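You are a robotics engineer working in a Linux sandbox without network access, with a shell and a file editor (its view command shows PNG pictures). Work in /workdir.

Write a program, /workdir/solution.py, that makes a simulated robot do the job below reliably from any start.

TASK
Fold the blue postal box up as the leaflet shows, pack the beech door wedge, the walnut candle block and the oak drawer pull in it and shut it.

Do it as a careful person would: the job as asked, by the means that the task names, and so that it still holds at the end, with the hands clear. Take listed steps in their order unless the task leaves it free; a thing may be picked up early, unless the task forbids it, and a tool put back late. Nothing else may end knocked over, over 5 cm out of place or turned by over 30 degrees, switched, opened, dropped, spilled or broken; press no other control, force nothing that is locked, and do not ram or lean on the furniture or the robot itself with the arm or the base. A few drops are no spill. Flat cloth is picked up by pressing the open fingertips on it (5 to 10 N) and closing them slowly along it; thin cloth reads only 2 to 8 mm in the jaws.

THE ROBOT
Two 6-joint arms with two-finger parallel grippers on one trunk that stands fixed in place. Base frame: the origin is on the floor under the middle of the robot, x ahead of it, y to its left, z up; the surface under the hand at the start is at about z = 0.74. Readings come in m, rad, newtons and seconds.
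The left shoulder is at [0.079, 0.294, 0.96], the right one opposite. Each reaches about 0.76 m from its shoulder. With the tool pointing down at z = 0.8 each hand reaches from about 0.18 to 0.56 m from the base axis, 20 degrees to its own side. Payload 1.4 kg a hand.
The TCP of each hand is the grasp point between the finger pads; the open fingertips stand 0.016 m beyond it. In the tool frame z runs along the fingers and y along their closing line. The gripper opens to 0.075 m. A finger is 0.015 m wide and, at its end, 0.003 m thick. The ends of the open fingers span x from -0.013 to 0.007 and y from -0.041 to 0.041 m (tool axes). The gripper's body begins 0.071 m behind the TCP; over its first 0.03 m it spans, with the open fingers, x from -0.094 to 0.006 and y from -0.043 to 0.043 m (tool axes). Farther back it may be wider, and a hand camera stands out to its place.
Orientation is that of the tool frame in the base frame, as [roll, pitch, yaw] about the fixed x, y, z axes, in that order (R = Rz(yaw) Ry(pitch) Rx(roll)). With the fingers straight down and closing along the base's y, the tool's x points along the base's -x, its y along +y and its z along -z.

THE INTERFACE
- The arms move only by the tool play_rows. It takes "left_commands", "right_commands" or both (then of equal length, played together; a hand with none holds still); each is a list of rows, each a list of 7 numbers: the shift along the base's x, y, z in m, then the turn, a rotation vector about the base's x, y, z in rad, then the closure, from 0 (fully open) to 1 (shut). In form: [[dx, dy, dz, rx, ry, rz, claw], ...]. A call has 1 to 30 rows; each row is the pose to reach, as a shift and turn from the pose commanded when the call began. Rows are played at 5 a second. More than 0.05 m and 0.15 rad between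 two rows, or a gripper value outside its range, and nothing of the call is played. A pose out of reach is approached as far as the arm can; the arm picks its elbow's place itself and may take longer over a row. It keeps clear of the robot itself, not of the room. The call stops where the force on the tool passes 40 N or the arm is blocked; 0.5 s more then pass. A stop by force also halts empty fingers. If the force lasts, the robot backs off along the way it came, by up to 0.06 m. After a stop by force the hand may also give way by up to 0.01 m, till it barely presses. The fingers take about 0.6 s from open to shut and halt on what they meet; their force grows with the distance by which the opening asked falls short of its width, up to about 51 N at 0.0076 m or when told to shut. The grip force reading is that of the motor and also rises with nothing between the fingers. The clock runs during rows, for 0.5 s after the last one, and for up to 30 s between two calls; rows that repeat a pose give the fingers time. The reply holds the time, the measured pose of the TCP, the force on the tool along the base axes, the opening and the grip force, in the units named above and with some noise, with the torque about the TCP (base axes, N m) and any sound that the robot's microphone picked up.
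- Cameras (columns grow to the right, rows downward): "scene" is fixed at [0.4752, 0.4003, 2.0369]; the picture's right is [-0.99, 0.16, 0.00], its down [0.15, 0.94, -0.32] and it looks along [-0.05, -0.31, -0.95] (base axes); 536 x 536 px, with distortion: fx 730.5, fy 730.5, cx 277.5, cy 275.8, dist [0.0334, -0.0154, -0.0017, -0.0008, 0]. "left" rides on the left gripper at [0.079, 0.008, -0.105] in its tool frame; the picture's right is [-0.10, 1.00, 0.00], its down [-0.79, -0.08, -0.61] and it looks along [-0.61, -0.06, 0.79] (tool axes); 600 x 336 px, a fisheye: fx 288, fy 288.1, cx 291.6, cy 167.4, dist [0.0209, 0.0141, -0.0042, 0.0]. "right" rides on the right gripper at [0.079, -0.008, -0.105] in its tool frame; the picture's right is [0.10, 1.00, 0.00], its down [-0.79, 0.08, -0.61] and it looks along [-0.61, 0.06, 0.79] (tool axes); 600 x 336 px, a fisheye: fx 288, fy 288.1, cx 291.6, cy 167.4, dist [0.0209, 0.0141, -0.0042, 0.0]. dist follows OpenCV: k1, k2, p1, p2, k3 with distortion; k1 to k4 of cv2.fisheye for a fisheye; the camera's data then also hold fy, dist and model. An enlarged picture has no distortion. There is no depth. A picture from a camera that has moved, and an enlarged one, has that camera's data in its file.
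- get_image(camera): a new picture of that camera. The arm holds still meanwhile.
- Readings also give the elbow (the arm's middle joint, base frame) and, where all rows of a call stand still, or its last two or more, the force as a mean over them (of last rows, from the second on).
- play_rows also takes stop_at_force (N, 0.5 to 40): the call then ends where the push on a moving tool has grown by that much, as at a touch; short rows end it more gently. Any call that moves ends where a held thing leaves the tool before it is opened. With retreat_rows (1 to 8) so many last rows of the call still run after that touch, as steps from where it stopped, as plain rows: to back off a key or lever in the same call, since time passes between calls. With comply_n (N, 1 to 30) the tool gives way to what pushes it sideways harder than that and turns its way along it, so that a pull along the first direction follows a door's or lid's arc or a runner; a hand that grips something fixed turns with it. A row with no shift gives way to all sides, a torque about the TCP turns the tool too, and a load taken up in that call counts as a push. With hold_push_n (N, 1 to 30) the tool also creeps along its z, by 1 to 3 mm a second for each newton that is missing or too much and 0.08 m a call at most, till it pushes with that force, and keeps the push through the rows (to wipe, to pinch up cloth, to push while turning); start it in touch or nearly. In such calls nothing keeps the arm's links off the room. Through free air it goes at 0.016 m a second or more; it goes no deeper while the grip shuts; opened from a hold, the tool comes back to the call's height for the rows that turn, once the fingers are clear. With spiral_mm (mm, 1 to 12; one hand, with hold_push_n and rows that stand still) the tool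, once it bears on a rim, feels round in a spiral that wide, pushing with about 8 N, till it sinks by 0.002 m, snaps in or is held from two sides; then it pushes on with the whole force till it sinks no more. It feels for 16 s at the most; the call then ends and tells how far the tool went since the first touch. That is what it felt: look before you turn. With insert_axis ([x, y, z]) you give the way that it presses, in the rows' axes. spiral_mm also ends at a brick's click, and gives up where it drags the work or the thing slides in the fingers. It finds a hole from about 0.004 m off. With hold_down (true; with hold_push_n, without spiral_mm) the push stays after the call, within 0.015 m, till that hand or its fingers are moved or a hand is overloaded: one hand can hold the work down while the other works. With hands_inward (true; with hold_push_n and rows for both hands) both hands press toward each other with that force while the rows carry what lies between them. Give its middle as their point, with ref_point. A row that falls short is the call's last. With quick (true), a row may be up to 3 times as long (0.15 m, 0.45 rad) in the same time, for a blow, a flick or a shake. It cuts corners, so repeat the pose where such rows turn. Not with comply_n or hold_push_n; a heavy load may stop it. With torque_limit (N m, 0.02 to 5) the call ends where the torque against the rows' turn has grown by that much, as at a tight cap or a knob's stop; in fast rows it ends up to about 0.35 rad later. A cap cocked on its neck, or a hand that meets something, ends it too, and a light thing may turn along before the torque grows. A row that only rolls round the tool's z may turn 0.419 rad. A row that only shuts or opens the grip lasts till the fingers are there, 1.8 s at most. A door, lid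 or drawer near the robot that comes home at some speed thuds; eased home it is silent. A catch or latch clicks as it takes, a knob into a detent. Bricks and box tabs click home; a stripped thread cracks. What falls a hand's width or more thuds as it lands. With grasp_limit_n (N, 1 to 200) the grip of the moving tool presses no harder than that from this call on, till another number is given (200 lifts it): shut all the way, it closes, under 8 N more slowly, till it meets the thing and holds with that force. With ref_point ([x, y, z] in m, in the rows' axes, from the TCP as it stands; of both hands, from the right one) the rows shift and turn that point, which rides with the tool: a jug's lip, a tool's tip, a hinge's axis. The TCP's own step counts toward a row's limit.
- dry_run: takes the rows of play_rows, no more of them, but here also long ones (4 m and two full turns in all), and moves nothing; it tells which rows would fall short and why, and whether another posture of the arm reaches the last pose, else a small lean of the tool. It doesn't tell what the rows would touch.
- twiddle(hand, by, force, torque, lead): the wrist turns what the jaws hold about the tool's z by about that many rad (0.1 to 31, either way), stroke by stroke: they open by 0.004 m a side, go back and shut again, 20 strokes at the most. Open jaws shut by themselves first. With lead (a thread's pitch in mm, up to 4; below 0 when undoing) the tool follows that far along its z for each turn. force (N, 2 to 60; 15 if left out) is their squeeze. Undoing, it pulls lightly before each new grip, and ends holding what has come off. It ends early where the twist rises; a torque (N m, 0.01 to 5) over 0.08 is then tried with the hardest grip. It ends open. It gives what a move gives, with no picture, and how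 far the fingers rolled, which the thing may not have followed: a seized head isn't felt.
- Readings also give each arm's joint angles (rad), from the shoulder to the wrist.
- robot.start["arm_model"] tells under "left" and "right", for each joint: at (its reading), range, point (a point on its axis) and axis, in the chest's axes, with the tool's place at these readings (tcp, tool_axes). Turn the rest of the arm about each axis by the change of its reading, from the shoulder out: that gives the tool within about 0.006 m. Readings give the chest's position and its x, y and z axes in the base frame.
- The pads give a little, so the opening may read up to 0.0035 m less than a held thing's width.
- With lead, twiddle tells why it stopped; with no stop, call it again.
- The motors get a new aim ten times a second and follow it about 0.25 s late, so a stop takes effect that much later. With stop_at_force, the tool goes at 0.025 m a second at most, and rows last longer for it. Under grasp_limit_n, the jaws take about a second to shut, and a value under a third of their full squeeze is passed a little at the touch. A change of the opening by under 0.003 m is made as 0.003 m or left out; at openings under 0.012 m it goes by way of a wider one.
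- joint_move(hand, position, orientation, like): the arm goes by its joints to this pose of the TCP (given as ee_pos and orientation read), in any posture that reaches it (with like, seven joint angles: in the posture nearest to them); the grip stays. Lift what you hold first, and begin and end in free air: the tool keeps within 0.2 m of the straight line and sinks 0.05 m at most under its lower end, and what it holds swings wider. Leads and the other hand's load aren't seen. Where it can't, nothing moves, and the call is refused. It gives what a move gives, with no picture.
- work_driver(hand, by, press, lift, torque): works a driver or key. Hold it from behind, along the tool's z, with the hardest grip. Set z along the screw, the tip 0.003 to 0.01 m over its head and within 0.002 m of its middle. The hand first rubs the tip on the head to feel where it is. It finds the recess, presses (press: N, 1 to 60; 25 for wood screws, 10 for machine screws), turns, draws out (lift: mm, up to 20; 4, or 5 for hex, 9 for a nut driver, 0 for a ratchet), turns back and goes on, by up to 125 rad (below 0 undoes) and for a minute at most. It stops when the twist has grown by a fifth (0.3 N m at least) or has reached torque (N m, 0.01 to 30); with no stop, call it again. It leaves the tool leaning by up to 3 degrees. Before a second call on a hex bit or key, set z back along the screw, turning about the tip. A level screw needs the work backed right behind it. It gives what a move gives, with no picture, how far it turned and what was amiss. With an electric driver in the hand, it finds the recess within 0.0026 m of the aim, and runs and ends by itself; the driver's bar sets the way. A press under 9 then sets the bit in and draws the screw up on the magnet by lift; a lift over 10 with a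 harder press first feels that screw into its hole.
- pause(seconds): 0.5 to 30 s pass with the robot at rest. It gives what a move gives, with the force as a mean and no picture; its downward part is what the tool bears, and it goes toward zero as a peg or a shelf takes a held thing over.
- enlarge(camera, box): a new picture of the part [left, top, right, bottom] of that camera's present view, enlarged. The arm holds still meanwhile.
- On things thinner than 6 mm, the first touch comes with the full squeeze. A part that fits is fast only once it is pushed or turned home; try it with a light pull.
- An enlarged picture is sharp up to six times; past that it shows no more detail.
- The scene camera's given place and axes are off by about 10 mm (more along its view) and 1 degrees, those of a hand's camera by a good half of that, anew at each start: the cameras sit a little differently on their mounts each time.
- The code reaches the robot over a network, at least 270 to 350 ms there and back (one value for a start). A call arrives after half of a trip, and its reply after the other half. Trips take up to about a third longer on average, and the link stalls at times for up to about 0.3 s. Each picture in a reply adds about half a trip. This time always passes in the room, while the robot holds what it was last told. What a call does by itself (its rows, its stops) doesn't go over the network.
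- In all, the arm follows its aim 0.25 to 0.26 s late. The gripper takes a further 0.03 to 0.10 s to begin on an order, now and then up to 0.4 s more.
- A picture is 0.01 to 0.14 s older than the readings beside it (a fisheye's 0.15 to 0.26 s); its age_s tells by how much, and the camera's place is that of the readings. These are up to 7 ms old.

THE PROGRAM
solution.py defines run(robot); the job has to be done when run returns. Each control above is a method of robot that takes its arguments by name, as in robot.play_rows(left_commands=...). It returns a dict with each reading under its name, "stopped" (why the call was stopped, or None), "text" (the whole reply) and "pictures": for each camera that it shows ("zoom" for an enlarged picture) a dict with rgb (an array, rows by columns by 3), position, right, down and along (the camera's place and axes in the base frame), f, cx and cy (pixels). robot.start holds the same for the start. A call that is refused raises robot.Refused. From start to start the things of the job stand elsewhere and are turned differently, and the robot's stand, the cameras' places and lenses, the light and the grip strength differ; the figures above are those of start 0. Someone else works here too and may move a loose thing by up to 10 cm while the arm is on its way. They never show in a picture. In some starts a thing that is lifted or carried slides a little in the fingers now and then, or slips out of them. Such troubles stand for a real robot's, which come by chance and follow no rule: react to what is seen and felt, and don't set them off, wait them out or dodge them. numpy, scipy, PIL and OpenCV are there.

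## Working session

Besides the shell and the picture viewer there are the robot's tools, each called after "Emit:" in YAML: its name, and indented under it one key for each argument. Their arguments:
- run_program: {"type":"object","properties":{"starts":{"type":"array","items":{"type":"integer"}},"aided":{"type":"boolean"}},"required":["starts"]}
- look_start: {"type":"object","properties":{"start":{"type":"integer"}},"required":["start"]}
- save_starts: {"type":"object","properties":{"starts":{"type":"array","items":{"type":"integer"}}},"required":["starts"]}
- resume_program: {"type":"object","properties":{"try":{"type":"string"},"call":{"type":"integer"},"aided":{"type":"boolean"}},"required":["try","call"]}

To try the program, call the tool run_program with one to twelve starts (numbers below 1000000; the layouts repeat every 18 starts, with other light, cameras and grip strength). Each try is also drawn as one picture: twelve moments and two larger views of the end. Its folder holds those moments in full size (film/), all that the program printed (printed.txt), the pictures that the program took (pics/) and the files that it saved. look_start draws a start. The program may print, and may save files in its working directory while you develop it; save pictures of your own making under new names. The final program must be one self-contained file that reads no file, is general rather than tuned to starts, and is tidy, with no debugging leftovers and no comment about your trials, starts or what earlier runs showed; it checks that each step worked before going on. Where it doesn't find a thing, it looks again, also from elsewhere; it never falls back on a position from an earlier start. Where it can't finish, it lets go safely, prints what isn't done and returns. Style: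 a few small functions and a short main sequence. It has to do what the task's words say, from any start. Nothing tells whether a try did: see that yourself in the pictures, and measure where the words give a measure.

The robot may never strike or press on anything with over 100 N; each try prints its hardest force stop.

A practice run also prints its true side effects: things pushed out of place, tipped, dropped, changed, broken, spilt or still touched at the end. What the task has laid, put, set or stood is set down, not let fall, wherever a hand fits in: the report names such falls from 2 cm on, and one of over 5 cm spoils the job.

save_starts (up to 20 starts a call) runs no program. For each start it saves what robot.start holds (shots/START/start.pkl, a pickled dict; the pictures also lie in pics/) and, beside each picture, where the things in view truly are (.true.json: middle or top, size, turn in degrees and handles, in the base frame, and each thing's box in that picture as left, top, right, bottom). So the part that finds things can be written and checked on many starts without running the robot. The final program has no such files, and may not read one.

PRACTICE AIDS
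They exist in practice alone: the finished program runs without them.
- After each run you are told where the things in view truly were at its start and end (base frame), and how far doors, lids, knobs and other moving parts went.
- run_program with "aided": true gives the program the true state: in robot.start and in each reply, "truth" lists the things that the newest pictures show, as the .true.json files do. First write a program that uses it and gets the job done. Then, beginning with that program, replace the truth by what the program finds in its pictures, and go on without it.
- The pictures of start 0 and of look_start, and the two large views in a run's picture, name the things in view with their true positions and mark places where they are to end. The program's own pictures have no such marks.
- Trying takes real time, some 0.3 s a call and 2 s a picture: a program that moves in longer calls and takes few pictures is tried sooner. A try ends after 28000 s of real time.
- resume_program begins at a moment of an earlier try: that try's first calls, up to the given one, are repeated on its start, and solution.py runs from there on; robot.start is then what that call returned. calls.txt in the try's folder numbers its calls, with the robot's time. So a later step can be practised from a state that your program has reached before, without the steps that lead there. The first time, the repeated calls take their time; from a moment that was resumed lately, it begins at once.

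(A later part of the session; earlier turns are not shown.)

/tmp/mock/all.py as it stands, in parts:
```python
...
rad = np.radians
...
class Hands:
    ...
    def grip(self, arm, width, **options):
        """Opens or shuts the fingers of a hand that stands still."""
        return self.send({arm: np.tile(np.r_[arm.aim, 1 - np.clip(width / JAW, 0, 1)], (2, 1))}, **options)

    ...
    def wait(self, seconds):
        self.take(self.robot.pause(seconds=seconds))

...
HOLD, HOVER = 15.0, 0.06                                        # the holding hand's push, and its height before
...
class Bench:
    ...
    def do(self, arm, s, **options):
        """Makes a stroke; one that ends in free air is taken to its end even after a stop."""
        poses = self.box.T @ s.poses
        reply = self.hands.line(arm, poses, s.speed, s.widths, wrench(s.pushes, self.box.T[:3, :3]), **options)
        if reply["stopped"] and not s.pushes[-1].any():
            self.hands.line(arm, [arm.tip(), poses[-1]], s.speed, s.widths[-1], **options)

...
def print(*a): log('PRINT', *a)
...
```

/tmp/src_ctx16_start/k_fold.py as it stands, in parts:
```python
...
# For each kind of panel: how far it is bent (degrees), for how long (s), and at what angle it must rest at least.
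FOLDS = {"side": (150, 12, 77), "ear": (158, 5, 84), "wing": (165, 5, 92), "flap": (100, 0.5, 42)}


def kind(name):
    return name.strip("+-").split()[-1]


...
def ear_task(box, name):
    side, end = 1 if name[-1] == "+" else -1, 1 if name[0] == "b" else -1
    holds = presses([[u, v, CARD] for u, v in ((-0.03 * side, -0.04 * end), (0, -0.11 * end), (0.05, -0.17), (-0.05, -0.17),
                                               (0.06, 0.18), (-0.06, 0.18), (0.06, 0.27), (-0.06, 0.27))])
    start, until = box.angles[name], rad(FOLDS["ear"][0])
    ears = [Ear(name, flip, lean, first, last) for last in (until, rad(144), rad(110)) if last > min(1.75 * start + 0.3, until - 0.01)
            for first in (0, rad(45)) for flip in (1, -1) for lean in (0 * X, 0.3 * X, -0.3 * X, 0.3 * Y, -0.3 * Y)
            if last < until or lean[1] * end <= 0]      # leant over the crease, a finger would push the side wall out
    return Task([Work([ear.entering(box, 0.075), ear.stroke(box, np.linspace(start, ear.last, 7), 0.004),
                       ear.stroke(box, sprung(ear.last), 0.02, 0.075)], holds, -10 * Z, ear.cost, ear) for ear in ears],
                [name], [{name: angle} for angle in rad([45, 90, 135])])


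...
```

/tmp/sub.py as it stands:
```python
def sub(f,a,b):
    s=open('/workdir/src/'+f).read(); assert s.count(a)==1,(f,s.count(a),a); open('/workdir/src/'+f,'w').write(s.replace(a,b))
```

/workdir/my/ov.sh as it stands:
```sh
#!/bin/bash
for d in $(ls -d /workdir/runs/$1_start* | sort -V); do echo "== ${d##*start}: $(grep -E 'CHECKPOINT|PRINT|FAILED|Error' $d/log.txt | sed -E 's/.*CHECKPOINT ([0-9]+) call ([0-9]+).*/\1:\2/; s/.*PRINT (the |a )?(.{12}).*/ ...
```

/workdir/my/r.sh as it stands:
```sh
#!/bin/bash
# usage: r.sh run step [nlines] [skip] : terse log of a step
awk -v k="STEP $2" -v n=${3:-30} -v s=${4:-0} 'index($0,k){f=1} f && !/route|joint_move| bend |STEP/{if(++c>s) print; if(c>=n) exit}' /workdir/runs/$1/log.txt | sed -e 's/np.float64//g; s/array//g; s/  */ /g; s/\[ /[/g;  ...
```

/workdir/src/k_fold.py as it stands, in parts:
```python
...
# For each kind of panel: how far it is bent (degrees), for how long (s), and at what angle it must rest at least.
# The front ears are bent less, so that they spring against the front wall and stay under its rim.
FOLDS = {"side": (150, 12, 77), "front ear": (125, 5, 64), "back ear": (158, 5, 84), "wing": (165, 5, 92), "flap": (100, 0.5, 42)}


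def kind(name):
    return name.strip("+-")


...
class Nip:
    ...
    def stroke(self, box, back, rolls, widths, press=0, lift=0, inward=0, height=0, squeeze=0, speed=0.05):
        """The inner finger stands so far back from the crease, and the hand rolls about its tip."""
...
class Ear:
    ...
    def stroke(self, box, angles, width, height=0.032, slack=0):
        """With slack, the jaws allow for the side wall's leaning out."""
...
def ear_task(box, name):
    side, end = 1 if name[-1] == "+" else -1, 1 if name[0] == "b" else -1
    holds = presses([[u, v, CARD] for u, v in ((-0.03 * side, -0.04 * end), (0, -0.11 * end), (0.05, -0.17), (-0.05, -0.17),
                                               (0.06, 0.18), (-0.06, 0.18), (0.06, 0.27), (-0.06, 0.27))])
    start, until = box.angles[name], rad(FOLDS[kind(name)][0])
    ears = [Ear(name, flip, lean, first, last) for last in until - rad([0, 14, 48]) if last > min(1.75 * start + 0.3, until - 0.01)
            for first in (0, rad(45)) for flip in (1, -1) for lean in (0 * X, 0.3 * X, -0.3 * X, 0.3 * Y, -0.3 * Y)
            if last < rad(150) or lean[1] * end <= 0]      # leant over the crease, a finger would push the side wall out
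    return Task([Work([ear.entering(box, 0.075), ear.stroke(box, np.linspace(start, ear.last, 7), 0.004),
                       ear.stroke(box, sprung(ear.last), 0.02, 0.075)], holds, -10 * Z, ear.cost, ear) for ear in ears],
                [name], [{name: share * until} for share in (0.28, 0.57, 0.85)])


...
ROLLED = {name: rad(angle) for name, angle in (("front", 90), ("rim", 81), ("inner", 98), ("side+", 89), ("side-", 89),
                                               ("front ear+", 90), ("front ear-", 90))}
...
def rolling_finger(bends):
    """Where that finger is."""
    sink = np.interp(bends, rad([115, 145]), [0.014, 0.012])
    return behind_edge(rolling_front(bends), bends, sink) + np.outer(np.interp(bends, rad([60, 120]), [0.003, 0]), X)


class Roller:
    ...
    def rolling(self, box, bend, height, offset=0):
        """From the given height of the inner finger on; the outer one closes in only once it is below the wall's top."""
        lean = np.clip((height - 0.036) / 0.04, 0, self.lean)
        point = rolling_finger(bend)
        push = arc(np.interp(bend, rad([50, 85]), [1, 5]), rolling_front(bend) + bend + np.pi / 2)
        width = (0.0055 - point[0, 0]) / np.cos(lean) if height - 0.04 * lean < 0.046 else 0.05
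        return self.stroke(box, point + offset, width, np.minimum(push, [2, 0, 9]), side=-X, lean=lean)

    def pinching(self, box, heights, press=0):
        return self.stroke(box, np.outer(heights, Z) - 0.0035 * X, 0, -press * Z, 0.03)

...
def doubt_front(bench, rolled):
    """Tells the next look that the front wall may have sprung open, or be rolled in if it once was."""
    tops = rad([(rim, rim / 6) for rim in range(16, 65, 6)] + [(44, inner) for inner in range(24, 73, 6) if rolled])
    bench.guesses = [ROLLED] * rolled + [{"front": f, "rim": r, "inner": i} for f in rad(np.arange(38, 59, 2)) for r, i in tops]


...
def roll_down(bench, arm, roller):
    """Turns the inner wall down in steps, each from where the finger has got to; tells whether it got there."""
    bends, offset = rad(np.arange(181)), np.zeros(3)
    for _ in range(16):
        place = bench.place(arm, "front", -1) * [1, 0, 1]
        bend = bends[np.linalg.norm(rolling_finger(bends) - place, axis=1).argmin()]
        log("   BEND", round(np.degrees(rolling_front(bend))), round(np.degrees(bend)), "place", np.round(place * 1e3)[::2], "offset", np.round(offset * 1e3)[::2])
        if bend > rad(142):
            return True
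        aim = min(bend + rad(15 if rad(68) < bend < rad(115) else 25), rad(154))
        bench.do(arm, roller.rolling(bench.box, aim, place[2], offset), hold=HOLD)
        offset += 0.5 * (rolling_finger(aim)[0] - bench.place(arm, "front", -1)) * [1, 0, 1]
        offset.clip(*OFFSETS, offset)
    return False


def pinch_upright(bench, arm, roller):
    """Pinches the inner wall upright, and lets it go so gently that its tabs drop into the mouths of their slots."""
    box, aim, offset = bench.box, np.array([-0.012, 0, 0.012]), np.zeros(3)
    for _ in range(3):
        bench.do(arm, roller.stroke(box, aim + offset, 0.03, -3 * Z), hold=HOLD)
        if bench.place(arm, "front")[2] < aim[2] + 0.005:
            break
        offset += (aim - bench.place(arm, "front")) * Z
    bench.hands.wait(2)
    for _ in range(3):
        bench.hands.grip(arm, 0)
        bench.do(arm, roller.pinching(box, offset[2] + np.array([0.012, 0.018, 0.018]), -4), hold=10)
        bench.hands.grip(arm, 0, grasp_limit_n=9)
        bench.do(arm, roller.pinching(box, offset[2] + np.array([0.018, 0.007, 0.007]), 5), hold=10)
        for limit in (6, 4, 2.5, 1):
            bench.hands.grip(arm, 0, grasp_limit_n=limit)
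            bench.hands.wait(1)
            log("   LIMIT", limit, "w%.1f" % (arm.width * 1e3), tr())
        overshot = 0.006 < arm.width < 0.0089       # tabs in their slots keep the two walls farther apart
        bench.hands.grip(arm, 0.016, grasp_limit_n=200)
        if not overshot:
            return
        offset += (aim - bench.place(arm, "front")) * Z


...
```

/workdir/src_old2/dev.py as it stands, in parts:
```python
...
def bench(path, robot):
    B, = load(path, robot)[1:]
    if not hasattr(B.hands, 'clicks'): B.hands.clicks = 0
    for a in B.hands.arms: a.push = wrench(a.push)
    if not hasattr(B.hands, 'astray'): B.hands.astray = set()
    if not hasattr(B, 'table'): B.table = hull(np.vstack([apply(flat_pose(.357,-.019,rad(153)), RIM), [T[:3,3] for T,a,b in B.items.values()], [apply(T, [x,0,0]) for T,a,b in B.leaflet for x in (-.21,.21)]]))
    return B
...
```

```bash
cd /workdir; PYTHONPATH=my python3 - <<'E'
from sub import sub
sub('k_fold.py', '''# The front ears are bent less, so that they spring against the front wall and stay under its rim.
FOLDS = {"side": (150, 12, 77), "front ear": (125, 5, 64), "back ear": (158, 5, 84), "wing": (165, 5, 92), "flap": (100, 0.5, 42)}


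def kind(name):
    return name.strip("+-")
''', '''FOLDS = {"side": (150, 12, 77), "ear": (158, 5, 84), "wing": (165, 5, 92), "flap": (100, 0.5, 42)}


def kind(name):
    return name.strip("+-").split()[-1]
''')
sub('k_fold.py', '''[{name: share * until} for share in (0.28, 0.57, 0.85)])''', '''[{name: angle} for angle in rad([45, 90, 135])])''')
sub('k_fold.py', '''bench.guesses = [ROLLED] * rolled + [''', '''bench.guesses = [ROLLED] * int(rolled) + [''')
sub('k_fold.py', '''    """Turns the inner wall down in steps, each from where the finger has got to; tells whether it got there."""
    bends, offset = rad(np.arange(181)), np.zeros(3)
    for _ in range(16):
        place = bench.place(arm, "front", -1) * [1, 0, 1]
        bend = bends[np.linalg.norm(rolling_finger(bends) - place, axis=1).argmin()]
''', '''    """Turns the inner wall down in steps, each from where the finger has got to; tells whether it got there.

    Where it jams on the ears, rocking the wall out and in again works them back toward it."""
    bends, offset, bend = rad(np.arange(181)), np.zeros(3), 0
    for _ in range(16):
        place = bench.place(arm, "front", -1) * [1, 0, 1]
        before, bend = bend, bends[np.linalg.norm(rolling_finger(bends) - place, axis=1).argmin()]
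''')
sub('k_fold.py', '''        bench.do(arm, roller.rolling(bench.box, aim, place[2], offset), hold=HOLD)
''', '''        if rad(104) < bend < before + rad(6):
            bench.do(arm, roller.rolling(bench.box, aim, place[2], offset + 0.022 * X), hold=HOLD)
        bench.do(arm, roller.rolling(bench.box, aim, place[2], offset), hold=HOLD)
''')
E
./b.sh 'auto(robot, last=4)' my/one.py; my/ov.sh 076 | head -12 | cut -c1-90
```

```text
== 19: 0:55 1:116 2:187 !front wall d 3:238 !inner wall's 4:325 !panel doesn' 5:463 6:482 
== 21: 0:55 1:130 2:221 3:243 !inner wall's !inner wall's !inner wall's !inner wall's !inn
== 22: 0:55 1:145 2:245 3:281 !inner wall's !inner wall's !inner wall's !inner wall's !inn
== 23: 0:55 1:132 2:210 3:238 4:281 5:398 6:431 7:449 8:488 9:506 10:538 
== 25: 0:55 1:117 2:184 3:227 4:271 5:393 6:412 7:430 8:455 9:473 10:504 
== 26: 0:55 1:121 2:203 !front wall d 3:243 !inner wall's !inner wall's 4:370 5:466 6:499 
== 27: 0:54 1:144 2:241 !front wall d 3:298 !inner wall's 4:393 !panel doesn' !panel doesn
== 28: 0:54 1:123 2:206 3:234 !front wall d !inner wall's 4:326 !panel doesn' 5:464 6:497 
== 30: 0:54 !panel doesn' 1:158 2:222 3:245 !inner wall's !inner wall's !inner wall's !inn
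== 33: 0:54 1:121 2:185 3:214 4:255 5:363 6:396 7:414 8:451 9:469 10:499 
== 36: 0:55 1:140 2:214 3:236 !inner wall's 4:311 !panel doesn' 5:441 6:474 7:492 8:520 9:
== 38: 0:56 1:127 2:205 3:228 4:268 !panel doesn' 5:411 6:445 7:475 !box isn't to !box isn
```

Emit:
resume_program:
  try: "076_start22"
  call: 281
  aided: true

```text
start 22: the program ran to its end; ended at 795 s after 53 calls; force stops 0; side effects: none; picture: runs/078_start22/film.png
truly, at the start (base frame, m): blue postal box middle [0.365, 0.216, 0.741], turned -168.0 degrees; beech door wedge middle [0.561, 0.518, 0.754], turned -9.0 degrees; blue postal box inside top [0.365, 0.215, 0.743], turned -168.0 degrees; walnut candle block middle [0.432, 0.48, 0.754], turned -143.0 degrees; oak drawer pull middle [0.32, 0.482, 0.754], turned -32.0 degrees; blue postal box right lid wing middle [0.311, -0.013, 0.741], turned to 0.0 degrees (shut 90.0, open 0.0); blue postal box right back ear middle [0.278, 0.088, 0.741], turned to 0.0 degrees (shut 90.0, open 0.0); blue postal box lid middle [0.41, 0.012, 0.741], turned to 0.0 degrees (shut 90.0, open 0.0); blue postal box back wall middle [0.388, 0.112, 0.741], turned to -0.0 degrees (shut 90.0, open 0.0); blue postal box right side middle [0.255, 0.193, 0.741], turned to -0.0 degrees (shut 90.0, open 0.0); blue postal box lid flap middle [0.43, -0.083, 0.741], turned to 0.0 degrees (shut 90.0, open 0.0); blue postal box inner wall middle [0.33, 0.377, 0.741], turned to -0.0 degrees (shut 90.0, open 0.0); blue postal box left lid wing middle [0.51, 0.031, 0.741], turned to 0.0 degrees (shut 90.0, open 0.0); blue postal box right front ear middle [0.233, 0.298, 0.741], turned to -0.0 degrees (shut 90.0, open 0.0); blue postal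 box left back ear middle [0.497, 0.136, 0.741], turned to 0.0 degrees (shut 90.0, open 0.0); blue postal box wall top middle [0.336, 0.349, 0.741], turned to -0.0 degrees (shut 90.0, open 0.0)
truly, at the end (base frame, m): blue postal box middle [0.4, 0.02, 0.742], turned -176.0 degrees; beech door wedge middle [0.561, 0.518, 0.754], turned -9.0 degrees; blue postal box inside top [0.401, 0.018, 0.743], turned -176.0 degrees; walnut candle block middle [0.432, 0.48, 0.754], turned -143.0 degrees; oak drawer pull middle [0.32, 0.482, 0.754], turned -32.0 degrees; blue postal box wall top middle [0.395, 0.098, 0.793], turned to 80.7 degrees (shut 90.0, open 0.0); blue postal box inner wall middle [0.395, 0.095, 0.768], turned to 98.4 degrees (shut 90.0, open 0.0); blue postal box front wall middle [0.394, 0.102, 0.767], turned to 89.5 degrees (shut 90.0, open 0.0); blue postal box back wall middle [0.409, -0.087, 0.742], turned to -0.0 degrees (shut 90.0, open 0.0); blue postal box right front ear middle [0.337, 0.094, 0.768], turned to 89.6 degrees (shut 90.0, open 0.0); blue postal box right back ear middle [0.348, -0.061, 0.768], turned to 91.9 degrees (shut 90.0, open 0.0); blue postal box left back ear middle [0.465, -0.053, 0.768], turned to 91.9 degrees (shut 90.0, open 0.0); blue postal box lid middle [0.416, -0.189, 0.741], turned to 0.0 degrees (shut 90.0, open 0.0); blue postal box left side middle [0.487, 0.027, 0.767], turned to 88.7 degrees (shut 90.0, open 0.0); blue postal box right side middle [0.314, 0.013, 0.767], turned to 88.7 degrees (shut 90.0, open 0.0); blue postal box right lid wing middle [0.315, -0.2, 0.742], turned to 0.2 degrees (shut 90.0, open 0.0)
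truly, parts that move: blue postal box right lid wing turns from 90 (shut) to 0 (open) degrees: 0 at the start, 0 to 0.2 on the way, 0.2 at the end; blue postal box right back ear turns from 90 (shut) to 0 (open) degrees: 0 at the start, -0.2 to 156.5 on the way, 91.9 at the end; blue postal box lid turns from 90 (shut) to 0 (open) degrees: 0 at the start, -0.5 to 0.3 on the way, 0 at the end; blue postal box back wall turns from 90 (shut) to 0 (open) degrees: -0 at the start, -0.9 to 4.3 on the way, -0 at the end; blue postal box right side turns from 90 (shut) to 0 (open) degrees: -0 at the start, -0 to 129.7 on the way, 88.7 at the end; blue postal box lid flap turns from 90 (shut) to 0 (open) degrees: 0 at the start, 0 to 0 on the way, -0 at the end; blue postal box inner wall turns from 90 (shut) to 0 (open) degrees: -0 at the start, -0.1 to 109.6 on the way, 98.4 at the end; blue postal box left lid wing turns from 90 (shut) to 0 (open) degrees: 0 at the start, 0 to 0.3 on the way, 0.3 at the end
```

```bash
cd /workdir; d=$(ls -d runs/* | sort -V | tail -1); echo $d; my/r.sh $(basename $d) 4 70 0 150 | grep -v BEND
```

```text
runs/078_start22
[281] plan ['front'] 0.019 left p[0. -144. 112.] cam -0 lean 0 to -180
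[284] look 0.61 0.1s moved 1 err -0.6 -0.8 -0.1 fE-:-4 | 
[286] at [-6 -42 41] off [-6 4 2] F [6 -10 0] w75 front=86 back=4 fE+=90 side-=81 fE-=92 box=(401, 19, -176.0, 4)
[288] at [0 -98 117] off [0 -2 1] F [0 1 -4] w74 front=45 back=0 fE+=91 box=(401, 19, -176)
[290] look 0.50 0.3s moved 1 err -1.0 -0.7 -0.2 | 
[291] at [0 -171 80] off [0 0 0] F [0 2 3] w52 
[292] at [0 -146 87] off [0 1 2] F [7 -4 0] w52 front=49 rim=38
[293] at [-2 -114 85] off [-2 2 1] F [6 -5 2] w52 front=66 rim=45 inner=3
[294] at [0 -82 66] off [0 -1 -2] F [5 -6 5] w52 front=86 rim=61 inner=6 fE+=101 side-=82 fE-=94
[295] at [-1 -75 58] off [-1 -3 2] F [3 -4 8] w52 front=91 rim=66 inner=9 side+=81 fE+=112 side-=84 fE-=103
[296] at [-1 -74 55] off [-1 -4 7] F [-2 -1 13] w52 inner=15 side+=82 fE+=114
[297] at [-1 -74 53] off [-1 -4 11] F [-1 -2 13] w52 rim=68 side+=83 side-=85
[298] at [0 -74 48] off [0 -5 12] F [-1 0 13] w52 rim=73 inner=21 side+=88 fE+=116 side-=87
[299] at [0 -74 46] off [0 -4 18] F [0 -1 17] w52 rim=74 side+=89 side-=88
[300] at [-1 -72 43] off [-1 14 21] F [-2 7 11] w38 front=89 rim=80 inner=22 side+=92 fE+=113 side-=89 fE-=100
[301] at [0 -69 43] off [0 -4 20] F [4 -4 15] w38 
[302] at [-2 -69 42] off [-2 19 32] F [-1 6 16] w34 rim=81 fE+=112
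[303] at [0 -66 41] off [0 0 31] F [3 -6 19] w34 
[304] at [-2 -70 40] off [-2 21 38] F [0 4 18] w34 fE+=111
[305] at [0 -67 39] off [0 3 37] F [3 -6 23] w34 inner=23 fE+=110 fE-=99
[306] at [-1 -70 38] off [-1 24 41] F [-1 7 20] w32 rim=80 inner=24
[307] at [0 -66 38] off [0 6 41] F [4 -6 23] w32 rim=79 inner=27 fE+=108
[308] at [-2 -70 38] off [-2 28 42] F [0 7 18] w32 rim=78 inner=29 fE+=107 fE-=98
[309] at [-1 -67 37] off [-1 9 41] F [3 -5 24] w32 rim=77 inner=33 fE+=106
[310] at [-2 -71 36] off [-2 31 41] F [0 7 18] w30 rim=73 inner=41 fE+=104 fE-=97
[311] at [0 -70 23] off [0 9 28] F [0 -2 10] w29 front=88 rim=89 inner=55 side+=90 fE+=90 side-=90 fE-=90
[312] at [3 -69 6] off [3 1 -7] F [-1 1 -4] w29 front=89 rim=96 inner=60 back=1 box=(401, 19, -176.0, 1)
[315] at [3 -79 13] off [3 -1 -7] F [0 4 -10] w9 front=90 rim=70.5 inner=109.6 back=2 side+=88 side-=88 box=(400, 20, -176.0, 3)
[317] at [3 -80 0] off [3 -2 -8] F [1 1 5] w9 rim=73.7 inner=106.5 back=0 box=(400, 20, -176)
[319] LIMIT 6 w9.0 rim=73.8 inner=106.4
[321] LIMIT 4 w9.4 rim=75.8 inner=104.5 side+=89 side-=89
[323] LIMIT 2.500 w9.4 rim=76.6 inner=103.7
[325] LIMIT 1 w9.4 rim=77.3 inner=103.0
[327] at [-5 -90 90] off [-5 -8 -1] F [-1 0 -4] w69 rim=77.5 inner=101.5
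[330] look 0.49 2.6s moved 5 err -2.3 1.3 -1.4 front:-3 | 
[331] TEXT ['heard: click, click']
[331] at [-3 -79 67] off [-3 -4 0] F [0 -1 -3] w4 rim=80.7 inner=98.4
[334] look 0.47 0.1s moved 3 err -4.1 -1.1 -1.4 side-:+5 | 
[334] CHECKPOINT 4 call 334 real 1289 front=90 rim=80.7 inner=98.4 side+=89 bE+=92 fE+=90 side-=89 bE-=92 fE-=90 box=(400, 20, -176)
```

```bash
cd /workdir; PYTHONPATH=my python3 - <<'E'
from sub import sub
sub('k_fold.py', "offset + 0.022 * X), hold=HOLD)", "offset * Z + 0.045 * X), hold=HOLD)")
E
./b.sh 'auto(robot, last=4)' my/one.py
```

```text
(no output)
```

Emit:
resume_program:
  try: "076_start22"
  call: 281
  aided: true

```text
start 22: the program ran to its end; ended at 799 s after 54 calls; force stops 0; side effects: none; picture: runs/079_start22/film.png
truly, at the start (base frame, m): blue postal box middle [0.365, 0.216, 0.741], turned -168.0 degrees; beech door wedge middle [0.561, 0.518, 0.754], turned -9.0 degrees; blue postal box inside top [0.365, 0.215, 0.743], turned -168.0 degrees; walnut candle block middle [0.432, 0.48, 0.754], turned -143.0 degrees; oak drawer pull middle [0.32, 0.482, 0.754], turned -32.0 degrees; blue postal box right lid wing middle [0.311, -0.013, 0.741], turned to 0.0 degrees (shut 90.0, open 0.0); blue postal box right back ear middle [0.278, 0.088, 0.741], turned to 0.0 degrees (shut 90.0, open 0.0); blue postal box lid middle [0.41, 0.012, 0.741], turned to 0.0 degrees (shut 90.0, open 0.0); blue postal box back wall middle [0.388, 0.112, 0.741], turned to -0.0 degrees (shut 90.0, open 0.0); blue postal box right side middle [0.255, 0.193, 0.741], turned to -0.0 degrees (shut 90.0, open 0.0); blue postal box lid flap middle [0.43, -0.083, 0.741], turned to 0.0 degrees (shut 90.0, open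 0.0); blue postal box inner wall middle [0.33, 0.377, 0.741], turned to -0.0 degrees (shut 90.0, open 0.0); blue postal box left lid wing middle [0.51, 0.031, 0.741], turned to 0.0 degrees (shut 90.0, open 0.0); blue postal box right front ear middle [0.233, 0.298, 0.741], turned to -0.0 degrees (shut 90.0, open 0.0); blue postal box left back ear middle [0.497, 0.136, 0.741], turned to 0.0 degrees (shut 90.0, open 0.0); blue postal box wall top middle [0.336, 0.349, 0.741], turned to -0.0 degrees (shut 90.0, open 0.0)
truly, at the end (base frame, m): blue postal box middle [0.4, 0.021, 0.742], turned -175.0 degrees; beech door wedge middle [0.561, 0.518, 0.754], turned -9.0 degrees; blue postal box inside top [0.4, 0.02, 0.743], turned -175.0 degrees; walnut candle block middle [0.432, 0.48, 0.754], turned -143.0 degrees; oak drawer pull middle [0.32, 0.482, 0.754], turned -32.0 degrees; blue postal box wall top middle [0.393, 0.1, 0.793], turned to 80.7 degrees (shut 90.0, open 0.0); blue postal box inner wall middle [0.394, 0.096, 0.768], turned to 98.3 degrees (shut 90.0, open 0.0); blue postal box front wall middle [0.393, 0.103, 0.767], turned to 89.5 degrees (shut 90.0, open 0.0); blue postal box right front ear middle [0.336, 0.095, 0.768], turned to 89.6 degrees (shut 90.0, open 0.0); blue postal box back wall middle [0.408, -0.085, 0.742], turned to -0.0 degrees (shut 90.0, open 0.0); blue postal box right back ear middle [0.348, -0.06, 0.768], turned to 91.9 degrees (shut 90.0, open 0.0); blue postal box left back ear middle [0.464, -0.051, 0.768], turned to 91.9 degrees (shut 90.0, open 0.0); blue postal box lid middle [0.417, -0.187, 0.741], turned to 0.0 degrees (shut 90.0, open 0.0); blue postal box left side middle [0.486, 0.028, 0.767], turned to 88.7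 degrees (shut 90.0, open 0.0); blue postal box right side middle [0.313, 0.014, 0.767], turned to 88.7 degrees (shut 90.0, open 0.0); blue postal box right lid wing middle [0.315, -0.199, 0.742], turned to 0.1 degrees (shut 90.0, open 0.0)
truly, parts that move: blue postal box right lid wing turns from 90 (shut) to 0 (open) degrees: 0 at the start, 0 to 0.1 on the way, 0.1 at the end; blue postal box right back ear turns from 90 (shut) to 0 (open) degrees: 0 at the start, 0 to 91.9 on the way, 91.9 at the end; blue postal box lid turns from 90 (shut) to 0 (open) degrees: 0 at the start, -0.2 to 0.4 on the way, 0 at the end; blue postal box back wall turns from 90 (shut) to 0 (open) degrees: -0 at the start, -0 to 4.2 on the way, -0 at the end; blue postal box right side turns from 90 (shut) to 0 (open) degrees: -0 at the start, -0 to 92 on the way, 88.7 at the end; blue postal box lid flap turns from 90 (shut) to 0 (open) degrees: 0 at the start, 0 to 0 on the way, 0 at the end; blue postal box inner wall turns from 90 (shut) to 0 (open) degrees: -0 at the start, -0 to 108 on the way, 98.3 at the end; blue postal box left lid wing turns from 90 (shut) to 0 (open) degrees: 0 at the start, 0 to 0.3 on the way, 0.3 at the end
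```

```bash
cd /workdir; d=$(ls -d runs/* | sort -V | tail -1); echo $d; my/r.sh $(basename $d) 4 70 12 150 | grep -v BEND
```

```text
runs/079_start22
[295] at [-1 -74 59] off [-1 -1 2] F [4 -5 8] w52 front=91 rim=66 inner=10 side+=80 fE+=112 side-=84 fE-=103
[296] at [-1 -72 55] off [-1 -1 7] F [-1 0 11] w52 front=92 rim=68 inner=13 side+=82 fE+=115 fE-=105
[297] at [-1 -72 53] off [-1 -1 12] F [-1 0 12] w52 front=91 rim=69 inner=16 side+=84 fE+=116 side-=85
[298] at [0 -73 48] off [0 -1 13] F [2 -1 14] w52 rim=70 inner=21 side+=86 side-=86
[299] at [-1 -73 46] off [-1 0 18] F [2 -1 17] w52 rim=73 inner=22 side+=89 fE+=117 side-=88 fE-=106
[300] at [-2 -80 42] off [-2 32 20] F [-2 10 9] w39 front=80 rim=86 inner=24 side+=92 fE+=103 side-=90 fE-=89
[301] at [-1 -75 44] off [-1 -7 22] F [3 -5 14] w38 front=79 rim=87 inner=23 fE+=102
[302] at [-2 -78 40] off [-2 37 31] F [0 9 15] w34 front=80 inner=24
[303] at [-1 -72 41] off [-1 -6 32] F [3 -7 21] w34 rim=83 inner=29
[304] at [0 -73 40] off [0 -6 40] F [-2 -3 27] w34 rim=82 inner=31 fE+=101 side-=89
[305] at [-2 -79 38] off [-2 39 42] F [1 7 20] w31 rim=81 inner=32
[306] at [-1 -73 39] off [-1 -4 44] F [2 -6 26] w31 front=81 rim=78 inner=38 fE+=100
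[307] at [-2 -79 38] off [-2 39 43] F [1 8 20] w29 fE+=99
[308] at [-1 -73 39] off [-1 -4 44] F [2 -8 24] w29 front=82 rim=73 inner=46 fE+=98
[309] at [-2 -79 36] off [-2 39 42] F [1 7 18] w28 inner=48 fE+=96
[310] at [-1 -74 36] off [-1 -5 41] F [3 -6 25] w28 front=83 rim=69 inner=57 fE+=95
[311] at [-1 -78 4] off [-1 39 9] F [-2 14 2] w28 front=89 rim=94 inner=67 side+=90 fE+=90 side-=90 fE-=90 box=(401, 20, -176)
[312] at [0 -71 -1] off [0 -3 4] F [4 -4 6] w28 
[313] at [0 -72 7] off [0 -2 -6] F [-3 3 -4] w31 rim=93 inner=64 back=2 box=(401, 20, -176.0, 2)
[316] at [1 -81 12] off [1 -3 -7] F [-1 4 -9] w9 front=90 rim=72.3 inner=108.0 side+=88 side-=89 box=(400, 21, -175.0, 3)
[318] at [2 -82 0] off [2 -4 -8] F [3 0 4] w9 rim=73.4 inner=106.8 back=0 box=(400, 21, -175)
[320] LIMIT 6 w9.0 
[322] LIMIT 4 w9.4 rim=73.5 inner=106.7
[324] LIMIT 2.500 w9.4 
[326] LIMIT 1 w9.4 rim=73.6 inner=106.6
[328] at [-6 -89 91] off [-6 -8 0] F [-1 -1 -4] w69 rim=75.5 inner=103.5
[331] look 0.47 2.9s moved 3 err -2.1 0.9 -1.1 front:-3 | rim=76.0 inner=103.0
[332] TEXT ['heard: click, click']
[332] at [-2 -79 67] off [-2 -3 0] F [-1 -1 -4] w3 rim=80.7 inner=98.3 side+=89
[335] look 0.47 0.1s moved 2 err -4.1 -0.7 -1.0 side-:+5 | 
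[335] CHECKPOINT 4 call 335 real 220 front=90 rim=80.7 inner=98.3 side+=89 bE+=92 fE+=90 side-=89 bE-=92 fE-=90 box=(400, 21, -175)
```

```bash
cd /workdir; PYTHONPATH=my python3 - <<'E'
from sub import sub
sub('k_fold.py', '''        if rad(104) < bend < before + rad(6):
            bench.do(arm, roller.rolling(bench.box, aim, place[2], offset * Z + 0.045 * X), hold=HOLD)
        bench.do(arm, roller.rolling(bench.box, aim, place[2], offset), hold=HOLD)
''', '''        jammed = rad(104) < bend < before + rad(6)
        for aside in offset * Z + np.outer([0.04, -0.028], X) if jammed else [offset]:
            bench.do(arm, roller.rolling(bench.box, aim, place[2], aside), hold=HOLD)
''')
E
./b.sh 'auto(robot, last=4)' my/one.py
```

```text
(no output)
```

Emit:
resume_program:
  try: "076_start22"
  call: 281
  aided: true

```text
start 22: the program ran to its end; ended at 780 s after 40 calls; force stops 0; side effects: none; picture: runs/080_start22/film.png
truly, at the start (base frame, m): blue postal box middle [0.365, 0.216, 0.741], turned -168.0 degrees; beech door wedge middle [0.561, 0.518, 0.754], turned -9.0 degrees; blue postal box inside top [0.365, 0.215, 0.743], turned -168.0 degrees; walnut candle block middle [0.432, 0.48, 0.754], turned -143.0 degrees; oak drawer pull middle [0.32, 0.482, 0.754], turned -32.0 degrees; blue postal box right lid wing middle [0.311, -0.013, 0.741], turned to 0.0 degrees (shut 90.0, open 0.0); blue postal box right back ear middle [0.278, 0.088, 0.741], turned to 0.0 degrees (shut 90.0, open 0.0); blue postal box lid middle [0.41, 0.012, 0.741], turned to 0.0 degrees (shut 90.0, open 0.0); blue postal box back wall middle [0.388, 0.112, 0.741], turned to -0.0 degrees (shut 90.0, open 0.0); blue postal box right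 side middle [0.255, 0.193, 0.741], turned to -0.0 degrees (shut 90.0, open 0.0); blue postal box lid flap middle [0.43, -0.083, 0.741], turned to 0.0 degrees (shut 90.0, open 0.0); blue postal box inner wall middle [0.33, 0.377, 0.741], turned to -0.0 degrees (shut 90.0, open 0.0); blue postal box left lid wing middle [0.51, 0.031, 0.741], turned to 0.0 degrees (shut 90.0, open 0.0); blue postal box right front ear middle [0.233, 0.298, 0.741], turned to -0.0 degrees (shut 90.0, open 0.0); blue postal box left back ear middle [0.497, 0.136, 0.741], turned to 0.0 degrees (shut 90.0, open 0.0); blue postal box wall top middle [0.336, 0.349, 0.741], turned to -0.0 degrees (shut 90.0, open 0.0)
truly, at the end (base frame, m): blue postal box middle [0.401, 0.019, 0.742], turned -176.0 degrees; beech door wedge middle [0.561, 0.518, 0.754], turned -9.0 degrees; blue postal box inside top [0.401, 0.018, 0.743], turned -176.0 degrees; walnut candle block middle [0.432, 0.48, 0.754], turned -143.0 degrees; oak drawer pull middle [0.32, 0.482, 0.754], turned -32.0 degrees; blue postal box inner wall middle [0.394, 0.115, 0.808], turned to 28.8 degrees (shut 90.0, open 0.0); blue postal box wall top middle [0.393, 0.132, 0.785], turned to 49.2 degrees (shut 90.0, open 0.0); blue postal box back wall middle [0.409, -0.088, 0.742], turned to -0.0 degrees (shut 90.0, open 0.0); blue postal box front wall middle [0.394, 0.117, 0.762], turned to 51.6 degrees (shut 90.0, open 0.0); blue postal box right back ear middle [0.342, -0.062, 0.773], turned to 91.9 degrees (shut 90.0, open 0.0); blue postal box left back ear middle [0.468, -0.053, 0.771], turned to 91.9 degrees (shut 90.0, open 0.0); blue postal box left front ear middle [0.456, 0.101, 0.771], turned to 92.0 degrees (shut 90.0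, open 0.0); blue postal box right front ear middle [0.332, 0.091, 0.773], turned to 93.7 degrees (shut 90.0, open 0.0); blue postal box lid middle [0.416, -0.189, 0.741], turned to 0.0 degrees (shut 90.0, open 0.0); blue postal box left side middle [0.491, 0.026, 0.767], turned to 82.4 degrees (shut 90.0, open 0.0); blue postal box right lid wing middle [0.315, -0.2, 0.742], turned to 0.1 degrees (shut 90.0, open 0.0)
truly, parts that move: blue postal box right lid wing turns from 90 (shut) to 0 (open) degrees: 0 at the start, 0 to 0.1 on the way, 0.1 at the end; blue postal box right back ear turns from 90 (shut) to 0 (open) degrees: 0 at the start, 0 to 91.9 on the way, 91.9 at the end; blue postal box lid turns from 90 (shut) to 0 (open) degrees: 0 at the start, -0.2 to 0.2 on the way, 0 at the end; blue postal box back wall turns from 90 (shut) to 0 (open) degrees: -0 at the start, -0 to 3.4 on the way, -0 at the end; blue postal box right side turns from 90 (shut) to 0 (open) degrees: -0 at the start, -0 to 92 on the way, 92 at the end; blue postal box lid flap turns from 90 (shut) to 0 (open) degrees: 0 at the start, 0 to 0 on the way, 0 at the end; blue postal box inner wall turns from 90 (shut) to 0 (open) degrees: -0 at the start, -0 to 54.9 on the way, 28.8 at the end; blue postal box left lid wing turns from 90 (shut) to 0 (open) degrees: 0 at the start, 0 to 0.3 on the way, 0.3 at the end
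```

```bash
cd /workdir; d=$(ls -d runs/* | sort -V | tail -1); echo $d; my/r.sh $(basename $d) 4 70 12 150 | grep -v BEND
```

```text
runs/080_start22
[295] at [-2 -75 59] off [-2 -1 2] F [5 -4 7] w52 front=90 rim=67 inner=10 side+=81 fE+=111 side-=83 fE-=103
[296] at [-1 -73 55] off [-1 -2 7] F [0 -1 12] w52 front=92 rim=68 inner=12 side+=83 fE+=114 side-=84 fE-=105
[297] at [-2 -73 52] off [-2 -1 11] F [0 -1 13] w52 front=91 rim=69 inner=15 side+=84 fE+=115 side-=85
[298] at [-2 -73 49] off [-2 -2 14] F [0 0 16] w52 rim=70 inner=21 side+=86 side-=86
[299] at [-2 -87 43] off [-2 26 14] F [-3 9 9] w50 front=79 rim=88 side+=92 fE+=102 side-=90 fE-=90
[300] at [-1 -78 46] off [-1 -33 17] F [3 -9 14] w48 front=80 rim=86 inner=25 fE+=101 fE-=92
[301] at [-2 -75 43] off [-2 -8 29] F [-2 3 14] w34 
[302] at [-3 -78 39] off [-3 33 35] F [0 6 17] w32 inner=26 fE+=100 fE-=90
[303] at [-1 -70 42] off [-1 -27 37] F [1 -9 22] w31 rim=83 inner=30
[304] at [-3 -85 42] off [-3 27 46] F [1 6 24] w31 front=71 rim=86 inner=25 side+=90 fE+=88 fE-=88
[305] at [-1 -77 45] off [-1 -33 49] F [1 -10 26] w30 front=72 rim=80 inner=34 fE+=90 fE-=90
[306] at [-3 -85 42] off [-3 26 45] F [0 5 23] w32 front=71 rim=82 inner=31 fE+=89 fE-=89
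[307] at [-1 -77 44] off [-1 -33 48] F [0 -10 28] w30 front=72 rim=77 inner=37 side+=91 fE+=96 side-=91 fE-=96
[308] at [-3 -86 42] off [-3 26 45] F [0 6 23] w31 front=70 rim=82 inner=31 fE+=89 fE-=89
[309] at [-1 -77 44] off [-1 -33 48] F [1 -10 27] w30 front=71 rim=76 inner=38 fE+=94 fE-=94
[310] at [-3 -86 41] off [-3 26 46] F [1 5 22] w30 front=70 rim=78 inner=36 fE+=89 fE-=89
[311] at [-1 -77 44] off [-1 -33 48] F [1 -9 26] w30 front=73 rim=66 inner=51 fE+=96 fE-=96
[312] at [-2 -83 39] off [-2 30 45] F [1 6 21] w30 front=75 rim=68 inner=49 side+=92 fE+=99 side-=92 fE-=99
[313] at [-1 -74 42] off [-1 -29 47] F [2 -9 27] w28 front=77 rim=64 inner=55
[314] at [-4 -86 42] off [-4 26 47] F [-1 6 22] w28 front=71 rim=72 inner=44 side+=91 fE+=89 side-=91 fE-=89
[315] at [-2 -76 43] off [-2 -31 48] F [0 -8 26] w29 front=75 rim=66 inner=53 side+=92 fE+=98 side-=92 fE-=98
[316] at [-4 -86 93] off [-4 -5 1] F [0 0 -3] w70 front=52 rim=49 inner=29 fE+=94 fE-=92
[318] look 0.50 0.6s moved 2 err 0.3 1.0 -0.3 rim:+14 inner:-18 | 
[321] look 0.56 0.1s moved 1 err 0.7 0.3 -0.2 rim:+13 inner:-17 | side-=82
[321] PRINT the inner wall's tabs don't click home
[321] FAILED rolling the inner wall in
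```

```bash
cd /workdir; PYTHONPATH=my python3 - <<'E'
from sub import sub
sub('k_fold.py', '''        jammed = rad(104) < bend < before + rad(6)
        for aside in offset * Z + np.outer([0.04, -0.028], X) if jammed else [offset]:
            bench.do(arm, roller.rolling(bench.box, aim, place[2], aside), hold=HOLD)
        offset += 0.5 * (rolling_finger(aim)[0] - bench.place(arm, "front", -1)) * [1, 0, 1]
''', '''        bench.do(arm, roller.rolling(bench.box, aim, place[2], offset), hold=HOLD)
        lag = (rolling_finger(aim)[0] - bench.place(arm, "front", -1)) * [1, 0, 1]
        if rad(95) < bend < rad(122):       # on the ears, the finger must keep its leverage
            lag[0] += rolling_finger(bend)[0, 0] - rolling_finger(aim)[0, 0]
        offset += 0.5 * lag
''')
sub('k_fold.py', '''    """Turns the inner wall down in steps, each from where the finger has got to; tells whether it got there.

    Where it jams on the ears, rocking the wall out and in again works them back toward it."""
    bends, offset, bend = rad(np.arange(181)), np.zeros(3), 0
    for _ in range(16):
        place = bench.place(arm, "front", -1) * [1, 0, 1]
        before, bend = bend, bends[np.linalg.norm(rolling_finger(bends) - place, axis=1).argmin()]
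''', '''    """Turns the inner wall down in steps, each from where the finger has got to; tells whether it got there."""
    bends, offset = rad(np.arange(181)), np.zeros(3)
    for _ in range(18):
        place = bench.place(arm, "front", -1) * [1, 0, 1]
        bend = bends[np.linalg.norm(rolling_finger(bends) - place, axis=1).argmin()]
''')
sub('k_fold.py', "sink = np.interp(bends, rad([115, 145]), [0.014, 0.012])", "sink = np.interp(bends, rad([70, 98, 120, 145]), [0.014, 0.005, 0.005, 0.012])")
sub('k_fold.py', "rad(15 if rad(68) < bend < rad(115) else 25)", "rad(15 if rad(68) < bend < rad(122) else 25)")
E
./b.sh 'auto(robot, last=4)' my/one.py; python3 my/off.py <<'E'
b=rad(np.arange(60,165,10)); print(np.c_[np.degrees(b), rolling_finger(b)[:,::2]*1e3].round().T)
E
```

```text
[[ 60.  70.  80.  90. 100. 110. 120. 130. 140. 150. 160.]
 [  2. -12. -27. -38. -44. -44. -42. -37. -31. -25. -20.]
 [ 83.  77.  71.  62.  53.  44.  37.  31.  27.  23.  19.]]
```

Emit:
resume_program:
  try: "076_start22"
  call: 281
  aided: true

```text
start 22: the program ran to its end; ended at 774 s after 44 calls; force stops 1, the hardest at 40 N; side effects: none; picture: runs/081_start22/film.png
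truly, at the start (base frame, m): blue postal box middle [0.365, 0.216, 0.741], turned -168.0 degrees; beech door wedge middle [0.561, 0.518, 0.754], turned -9.0 degrees; blue postal box inside top [0.365, 0.215, 0.743], turned -168.0 degrees; walnut candle block middle [0.432, 0.48, 0.754], turned -143.0 degrees; oak drawer pull middle [0.32, 0.482, 0.754], turned -32.0 degrees; blue postal box right lid wing middle [0.311, -0.013, 0.741], turned to 0.0 degrees (shut 90.0, open 0.0); blue postal box right back ear middle [0.278, 0.088, 0.741], turned to 0.0 degrees (shut 90.0, open 0.0); blue postal box lid middle [0.41, 0.012, 0.741], turned to 0.0 degrees (shut 90.0, open 0.0); blue postal box back wall middle [0.388, 0.112, 0.741], turned to -0.0 degrees (shut 90.0, open 0.0); blue postal box right side middle [0.255, 0.193, 0.741], turned to -0.0 degrees (shut 90.0, open 0.0); blue postal box lid flap middle [0.43, -0.083, 0.741], turned to 0.0 degrees (shut 90.0, open 0.0); blue postal box inner wall middle [0.33, 0.377, 0.741], turned to -0.0 degrees (shut 90.0, open 0.0); blue postal box left lid wing middle [0.51, 0.031, 0.741], turned to 0.0 degrees (shut 90.0, open 0.0); blue postal box right front ear middle [0.233, 0.298, 0.741], turned to -0.0 degrees (shut 90.0, open 0.0); blue postal box left back ear middle [0.497, 0.136, 0.741], turned to 0.0 degrees (shut 90.0, open 0.0); blue postal box wall top middle [0.336, 0.349, 0.741], turned to -0.0 degrees (shut 90.0, open 0.0)
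truly, at the end (base frame, m): blue postal box middle [0.401, 0.02, 0.742], turned -176.0 degrees; beech door wedge middle [0.561, 0.518, 0.754], turned -9.0 degrees; blue postal box inside top [0.401, 0.018, 0.743], turned -176.0 degrees; walnut candle block middle [0.432, 0.48, 0.754], turned -143.0 degrees; oak drawer pull middle [0.32, 0.482, 0.754], turned -32.0 degrees; blue postal box inner wall middle [0.395, 0.108, 0.797], turned to 64.0 degrees (shut 90.0, open 0.0); blue postal box wall top middle [0.393, 0.132, 0.785], turned to 44.9 degrees (shut 90.0, open 0.0); blue postal box back wall middle [0.409, -0.087, 0.742], turned to -0.0 degrees (shut 90.0, open 0.0); blue postal box front wall middle [0.395, 0.117, 0.762], turned to 52.3 degrees (shut 90.0, open 0.0); blue postal box right back ear middle [0.343, -0.062, 0.772], turned to 91.9 degrees (shut 90.0, open 0.0); blue postal box left back ear middle [0.468, -0.053, 0.771], turned to 91.9 degrees (shut 90.0, open 0.0); blue postal box right front ear middle [0.333, 0.095, 0.772], turned to 87.4 degrees (shut 90.0, open 0.0); blue postal box left front ear middle [0.456, 0.103, 0.771], turned to 87.5 degrees (shut 90.0, open 0.0); blue postal box lid middle [0.416, -0.189, 0.741], turned to 0.0 degrees (shut 90.0, open 0.0); blue postal box left side middle [0.491, 0.026, 0.767], turned to 82.4 degrees (shut 90.0, open 0.0); blue postal box right side middle [0.31, 0.013, 0.767], turned to 78.6 degrees (shut 90.0, open 0.0)
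truly, parts that move: blue postal box right lid wing turns from 90 (shut) to 0 (open) degrees: 0 at the start, 0 to 0.1 on the way, 0.1 at the end; blue postal box right back ear turns from 90 (shut) to 0 (open) degrees: 0 at the start, 0 to 91.9 on the way, 91.9 at the end; blue postal box lid turns from 90 (shut) to 0 (open) degrees: 0 at the start, -0.2 to 0.1 on the way, 0 at the end; blue postal box back wall turns from 90 (shut) to 0 (open) degrees: -0 at the start, -0 to 3.7 on the way, -0 at the end; blue postal box right side turns from 90 (shut) to 0 (open) degrees: -0 at the start, -0 to 92 on the way, 78.6 at the end; blue postal box lid flap turns from 90 (shut) to 0 (open) degrees: 0 at the start, 0 to 0 on the way, 0 at the end; blue postal box inner wall turns from 90 (shut) to 0 (open) degrees: -0 at the start, -0 to 111.3 on the way, 64 at the end; blue postal box left lid wing turns from 90 (shut) to 0 (open) degrees: 0 at the start, 0 to 0.3 on the way, 0.3 at the end
```

```bash
cd /workdir; d=$(ls -d runs/* | sort -V | tail -1); echo $d; my/r.sh $(basename $d) 4 70 10 150
```

```text
runs/081_start22
[293] BEND 65 58 place [7. 83.] offset [2. -1.]
[294] at [-2 -76 66] off [-2 1 -4] F [6 -5 4] w52 front=90 rim=60 inner=7 side+=78 fE+=106 side-=82 fE-=100
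[294] BEND 82 85 place [-31. 64.] offset [2. 1.]
[295] at [-2 -72 59] off [-2 -7 4] F [6 -6 8] w52 front=92 rim=62 inner=13 side+=81 fE+=111 side-=83 fE-=103
[295] BEND 84 92 place [-36. 57.] offset [-2. -1.]
[296] at [-2 -71 56] off [-2 -11 9] F [4 -7 11] w52 rim=64 inner=17 side+=82 fE+=112 side-=84 fE-=104
[296] BEND 85 95 place [-36. 54.] offset [-6. -5.]
[297] at [-1 -71 53] off [-1 -15 12] F [3 -7 11] w52 inner=24 side+=84 fE+=114
[297] BEND 86 101 place [-36. 50.] offset [-10. -8.]
[298] at [-1 -70 50] off [-1 -17 17] F [3 -7 14] w52 front=91 inner=28 side+=85 side-=85
[298] BEND 86 106 place [-37. 48.] offset [-14. -12.]
[299] at [-1 -70 48] off [-1 -19 22] F [3 -7 18] w51 rim=65 inner=29 side+=86 side-=86 fE-=103
[299] BEND 86 109 place [-37. 46.] offset [-17. -16.]
[300] at [-2 -68 46] off [-2 -21 27] F [3 -8 20] w47 rim=64 inner=33 side+=88
[300] BEND 86 113 place [-37. 43.] offset [-18. -21.]
[301] at [-2 -67 41] off [-2 -20 28] F [-2 -5 21] w43 rim=58 inner=51 side+=92 fE+=112 side-=87 fE-=101
[301] BEND 86 124 place [-36. 38.] offset [-18. -24.]
[302] at [-2 -64 35] off [-2 -11 34] F [-1 1 25] w33 rim=52 inner=65 fE+=108 side-=88 fE-=100
[302] BEND 86 131 place [-34. 33.] offset [-14. -28.]
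[303] TEXT ['stopped in row 3 (left hand): force 40 N 
[303] at [4 -70 2] off [4 -11 7] F [1 0 4] w28 front=88 rim=82 inner=79 side+=89 fE+=90 side-=89 fE-=90
[303] BEND 86 165 place [-25. -0.] offset [-13. -17.]
[304] at [3 -69 2] off [3 1 -11] F [-5 6 -2] w28 rim=81 inner=76
[307] at [2 -78 11] off [2 0 -9] F [1 2 -9] w9 front=90 rim=68.9 inner=111.2 back=2 side+=88 side-=88 box=(401, 20, -176.0, 2)
[309] at [3 -78 0] off [3 0 -9] F [1 2 6] w9 rim=69.9 inner=110.1 back=0 box=(401, 20, -176)
[311] LIMIT 6 w9.0 
[313] LIMIT 4 w9.4 rim=70.1 inner=109.9
[315] LIMIT 2.500 w9.4 rim=70.3 inner=109.8
[317] LIMIT 1 w9.4 rim=70.5 inner=109.6
[319] at [-1 -80 89] off [-1 1 -2] F [-1 0 -5] w69 front=52 rim=45 inner=64 fE+=87 fE-=88
[322] look 0.54 1.8s moved 1 err -0.7 -0.3 0.2 fE+:+4 fE-:-4 | 
[325] look 0.58 0.1s moved 1 err -0.1 -0.5 0.1 fE+:+4 fE-:-4 | side+=79 side-=82
[325] PRINT the inner wall's tabs don't click home
[325] FAILED rolling the inner wall in
```

```bash
cd /workdir; PYTHONPATH=my python3 - <<'E'
from sub import sub
sub('k_fold.py', "sink = np.interp(bends, rad([70, 98, 120, 145]), [0.014, 0.005, 0.005, 0.012])", "sink = np.interp(bends, rad([45, 75, 98, 120, 145]), [0.014, 0.008, 0.005, 0.005, 0.012])")
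sub('k_fold.py', '''    box, aim, offset = bench.box, np.array([-0.012, 0, 0.012]), np.zeros(3)
    for _ in range(3):
        bench.do(arm, roller.stroke(box, aim + offset, 0.03, -3 * Z), hold=HOLD)
        if bench.place(arm, "front")[2] < aim[2] + 0.005:
            break
        offset += (aim - bench.place(arm, "front")) * Z
    bench.hands.wait(2)
    for _ in range(3):
        bench.hands.grip(arm, 0)
        bench.do(arm, roller.pinching(box, offset[2] + np.array([0.012, 0.018, 0.018]), -4), hold=10)
        bench.hands.grip(arm, 0, grasp_limit_n=9)
        bench.do(arm, roller.pinching(box, offset[2] + np.array([0.018, 0.007, 0.007]), 5), hold=10)
''', '''    box, aim, offset = bench.box, np.array([-0.012, 0, 0.013]), np.zeros(3)
    for _ in range(4):
        bench.do(arm, roller.stroke(box, aim + offset, 0.03), hold=HOLD)
        lag = (aim - bench.place(arm, "front")) * Z
        if abs(lag[2]) < 0.004:
            break
        offset += lag
    bench.hands.wait(2)
    for _ in range(3):
        height = bench.place(arm, "front")[2]
        bench.hands.grip(arm, 0)
        bench.do(arm, roller.pinching(box, height + np.array([0, 0.006, 0.006]), -4), hold=10)
        bench.hands.grip(arm, 0, grasp_limit_n=9)
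        bench.do(arm, roller.pinching(box, height + np.array([0.006, -0.005, -0.005]), 5), hold=10)
''')
sub('k_fold.py', '''            return
        offset += (aim - bench.place(arm, "front")) * Z
''', '''            return
''')
E
./b.sh 'auto(robot, last=4)' my/one.py
```

```text
(no output)
```

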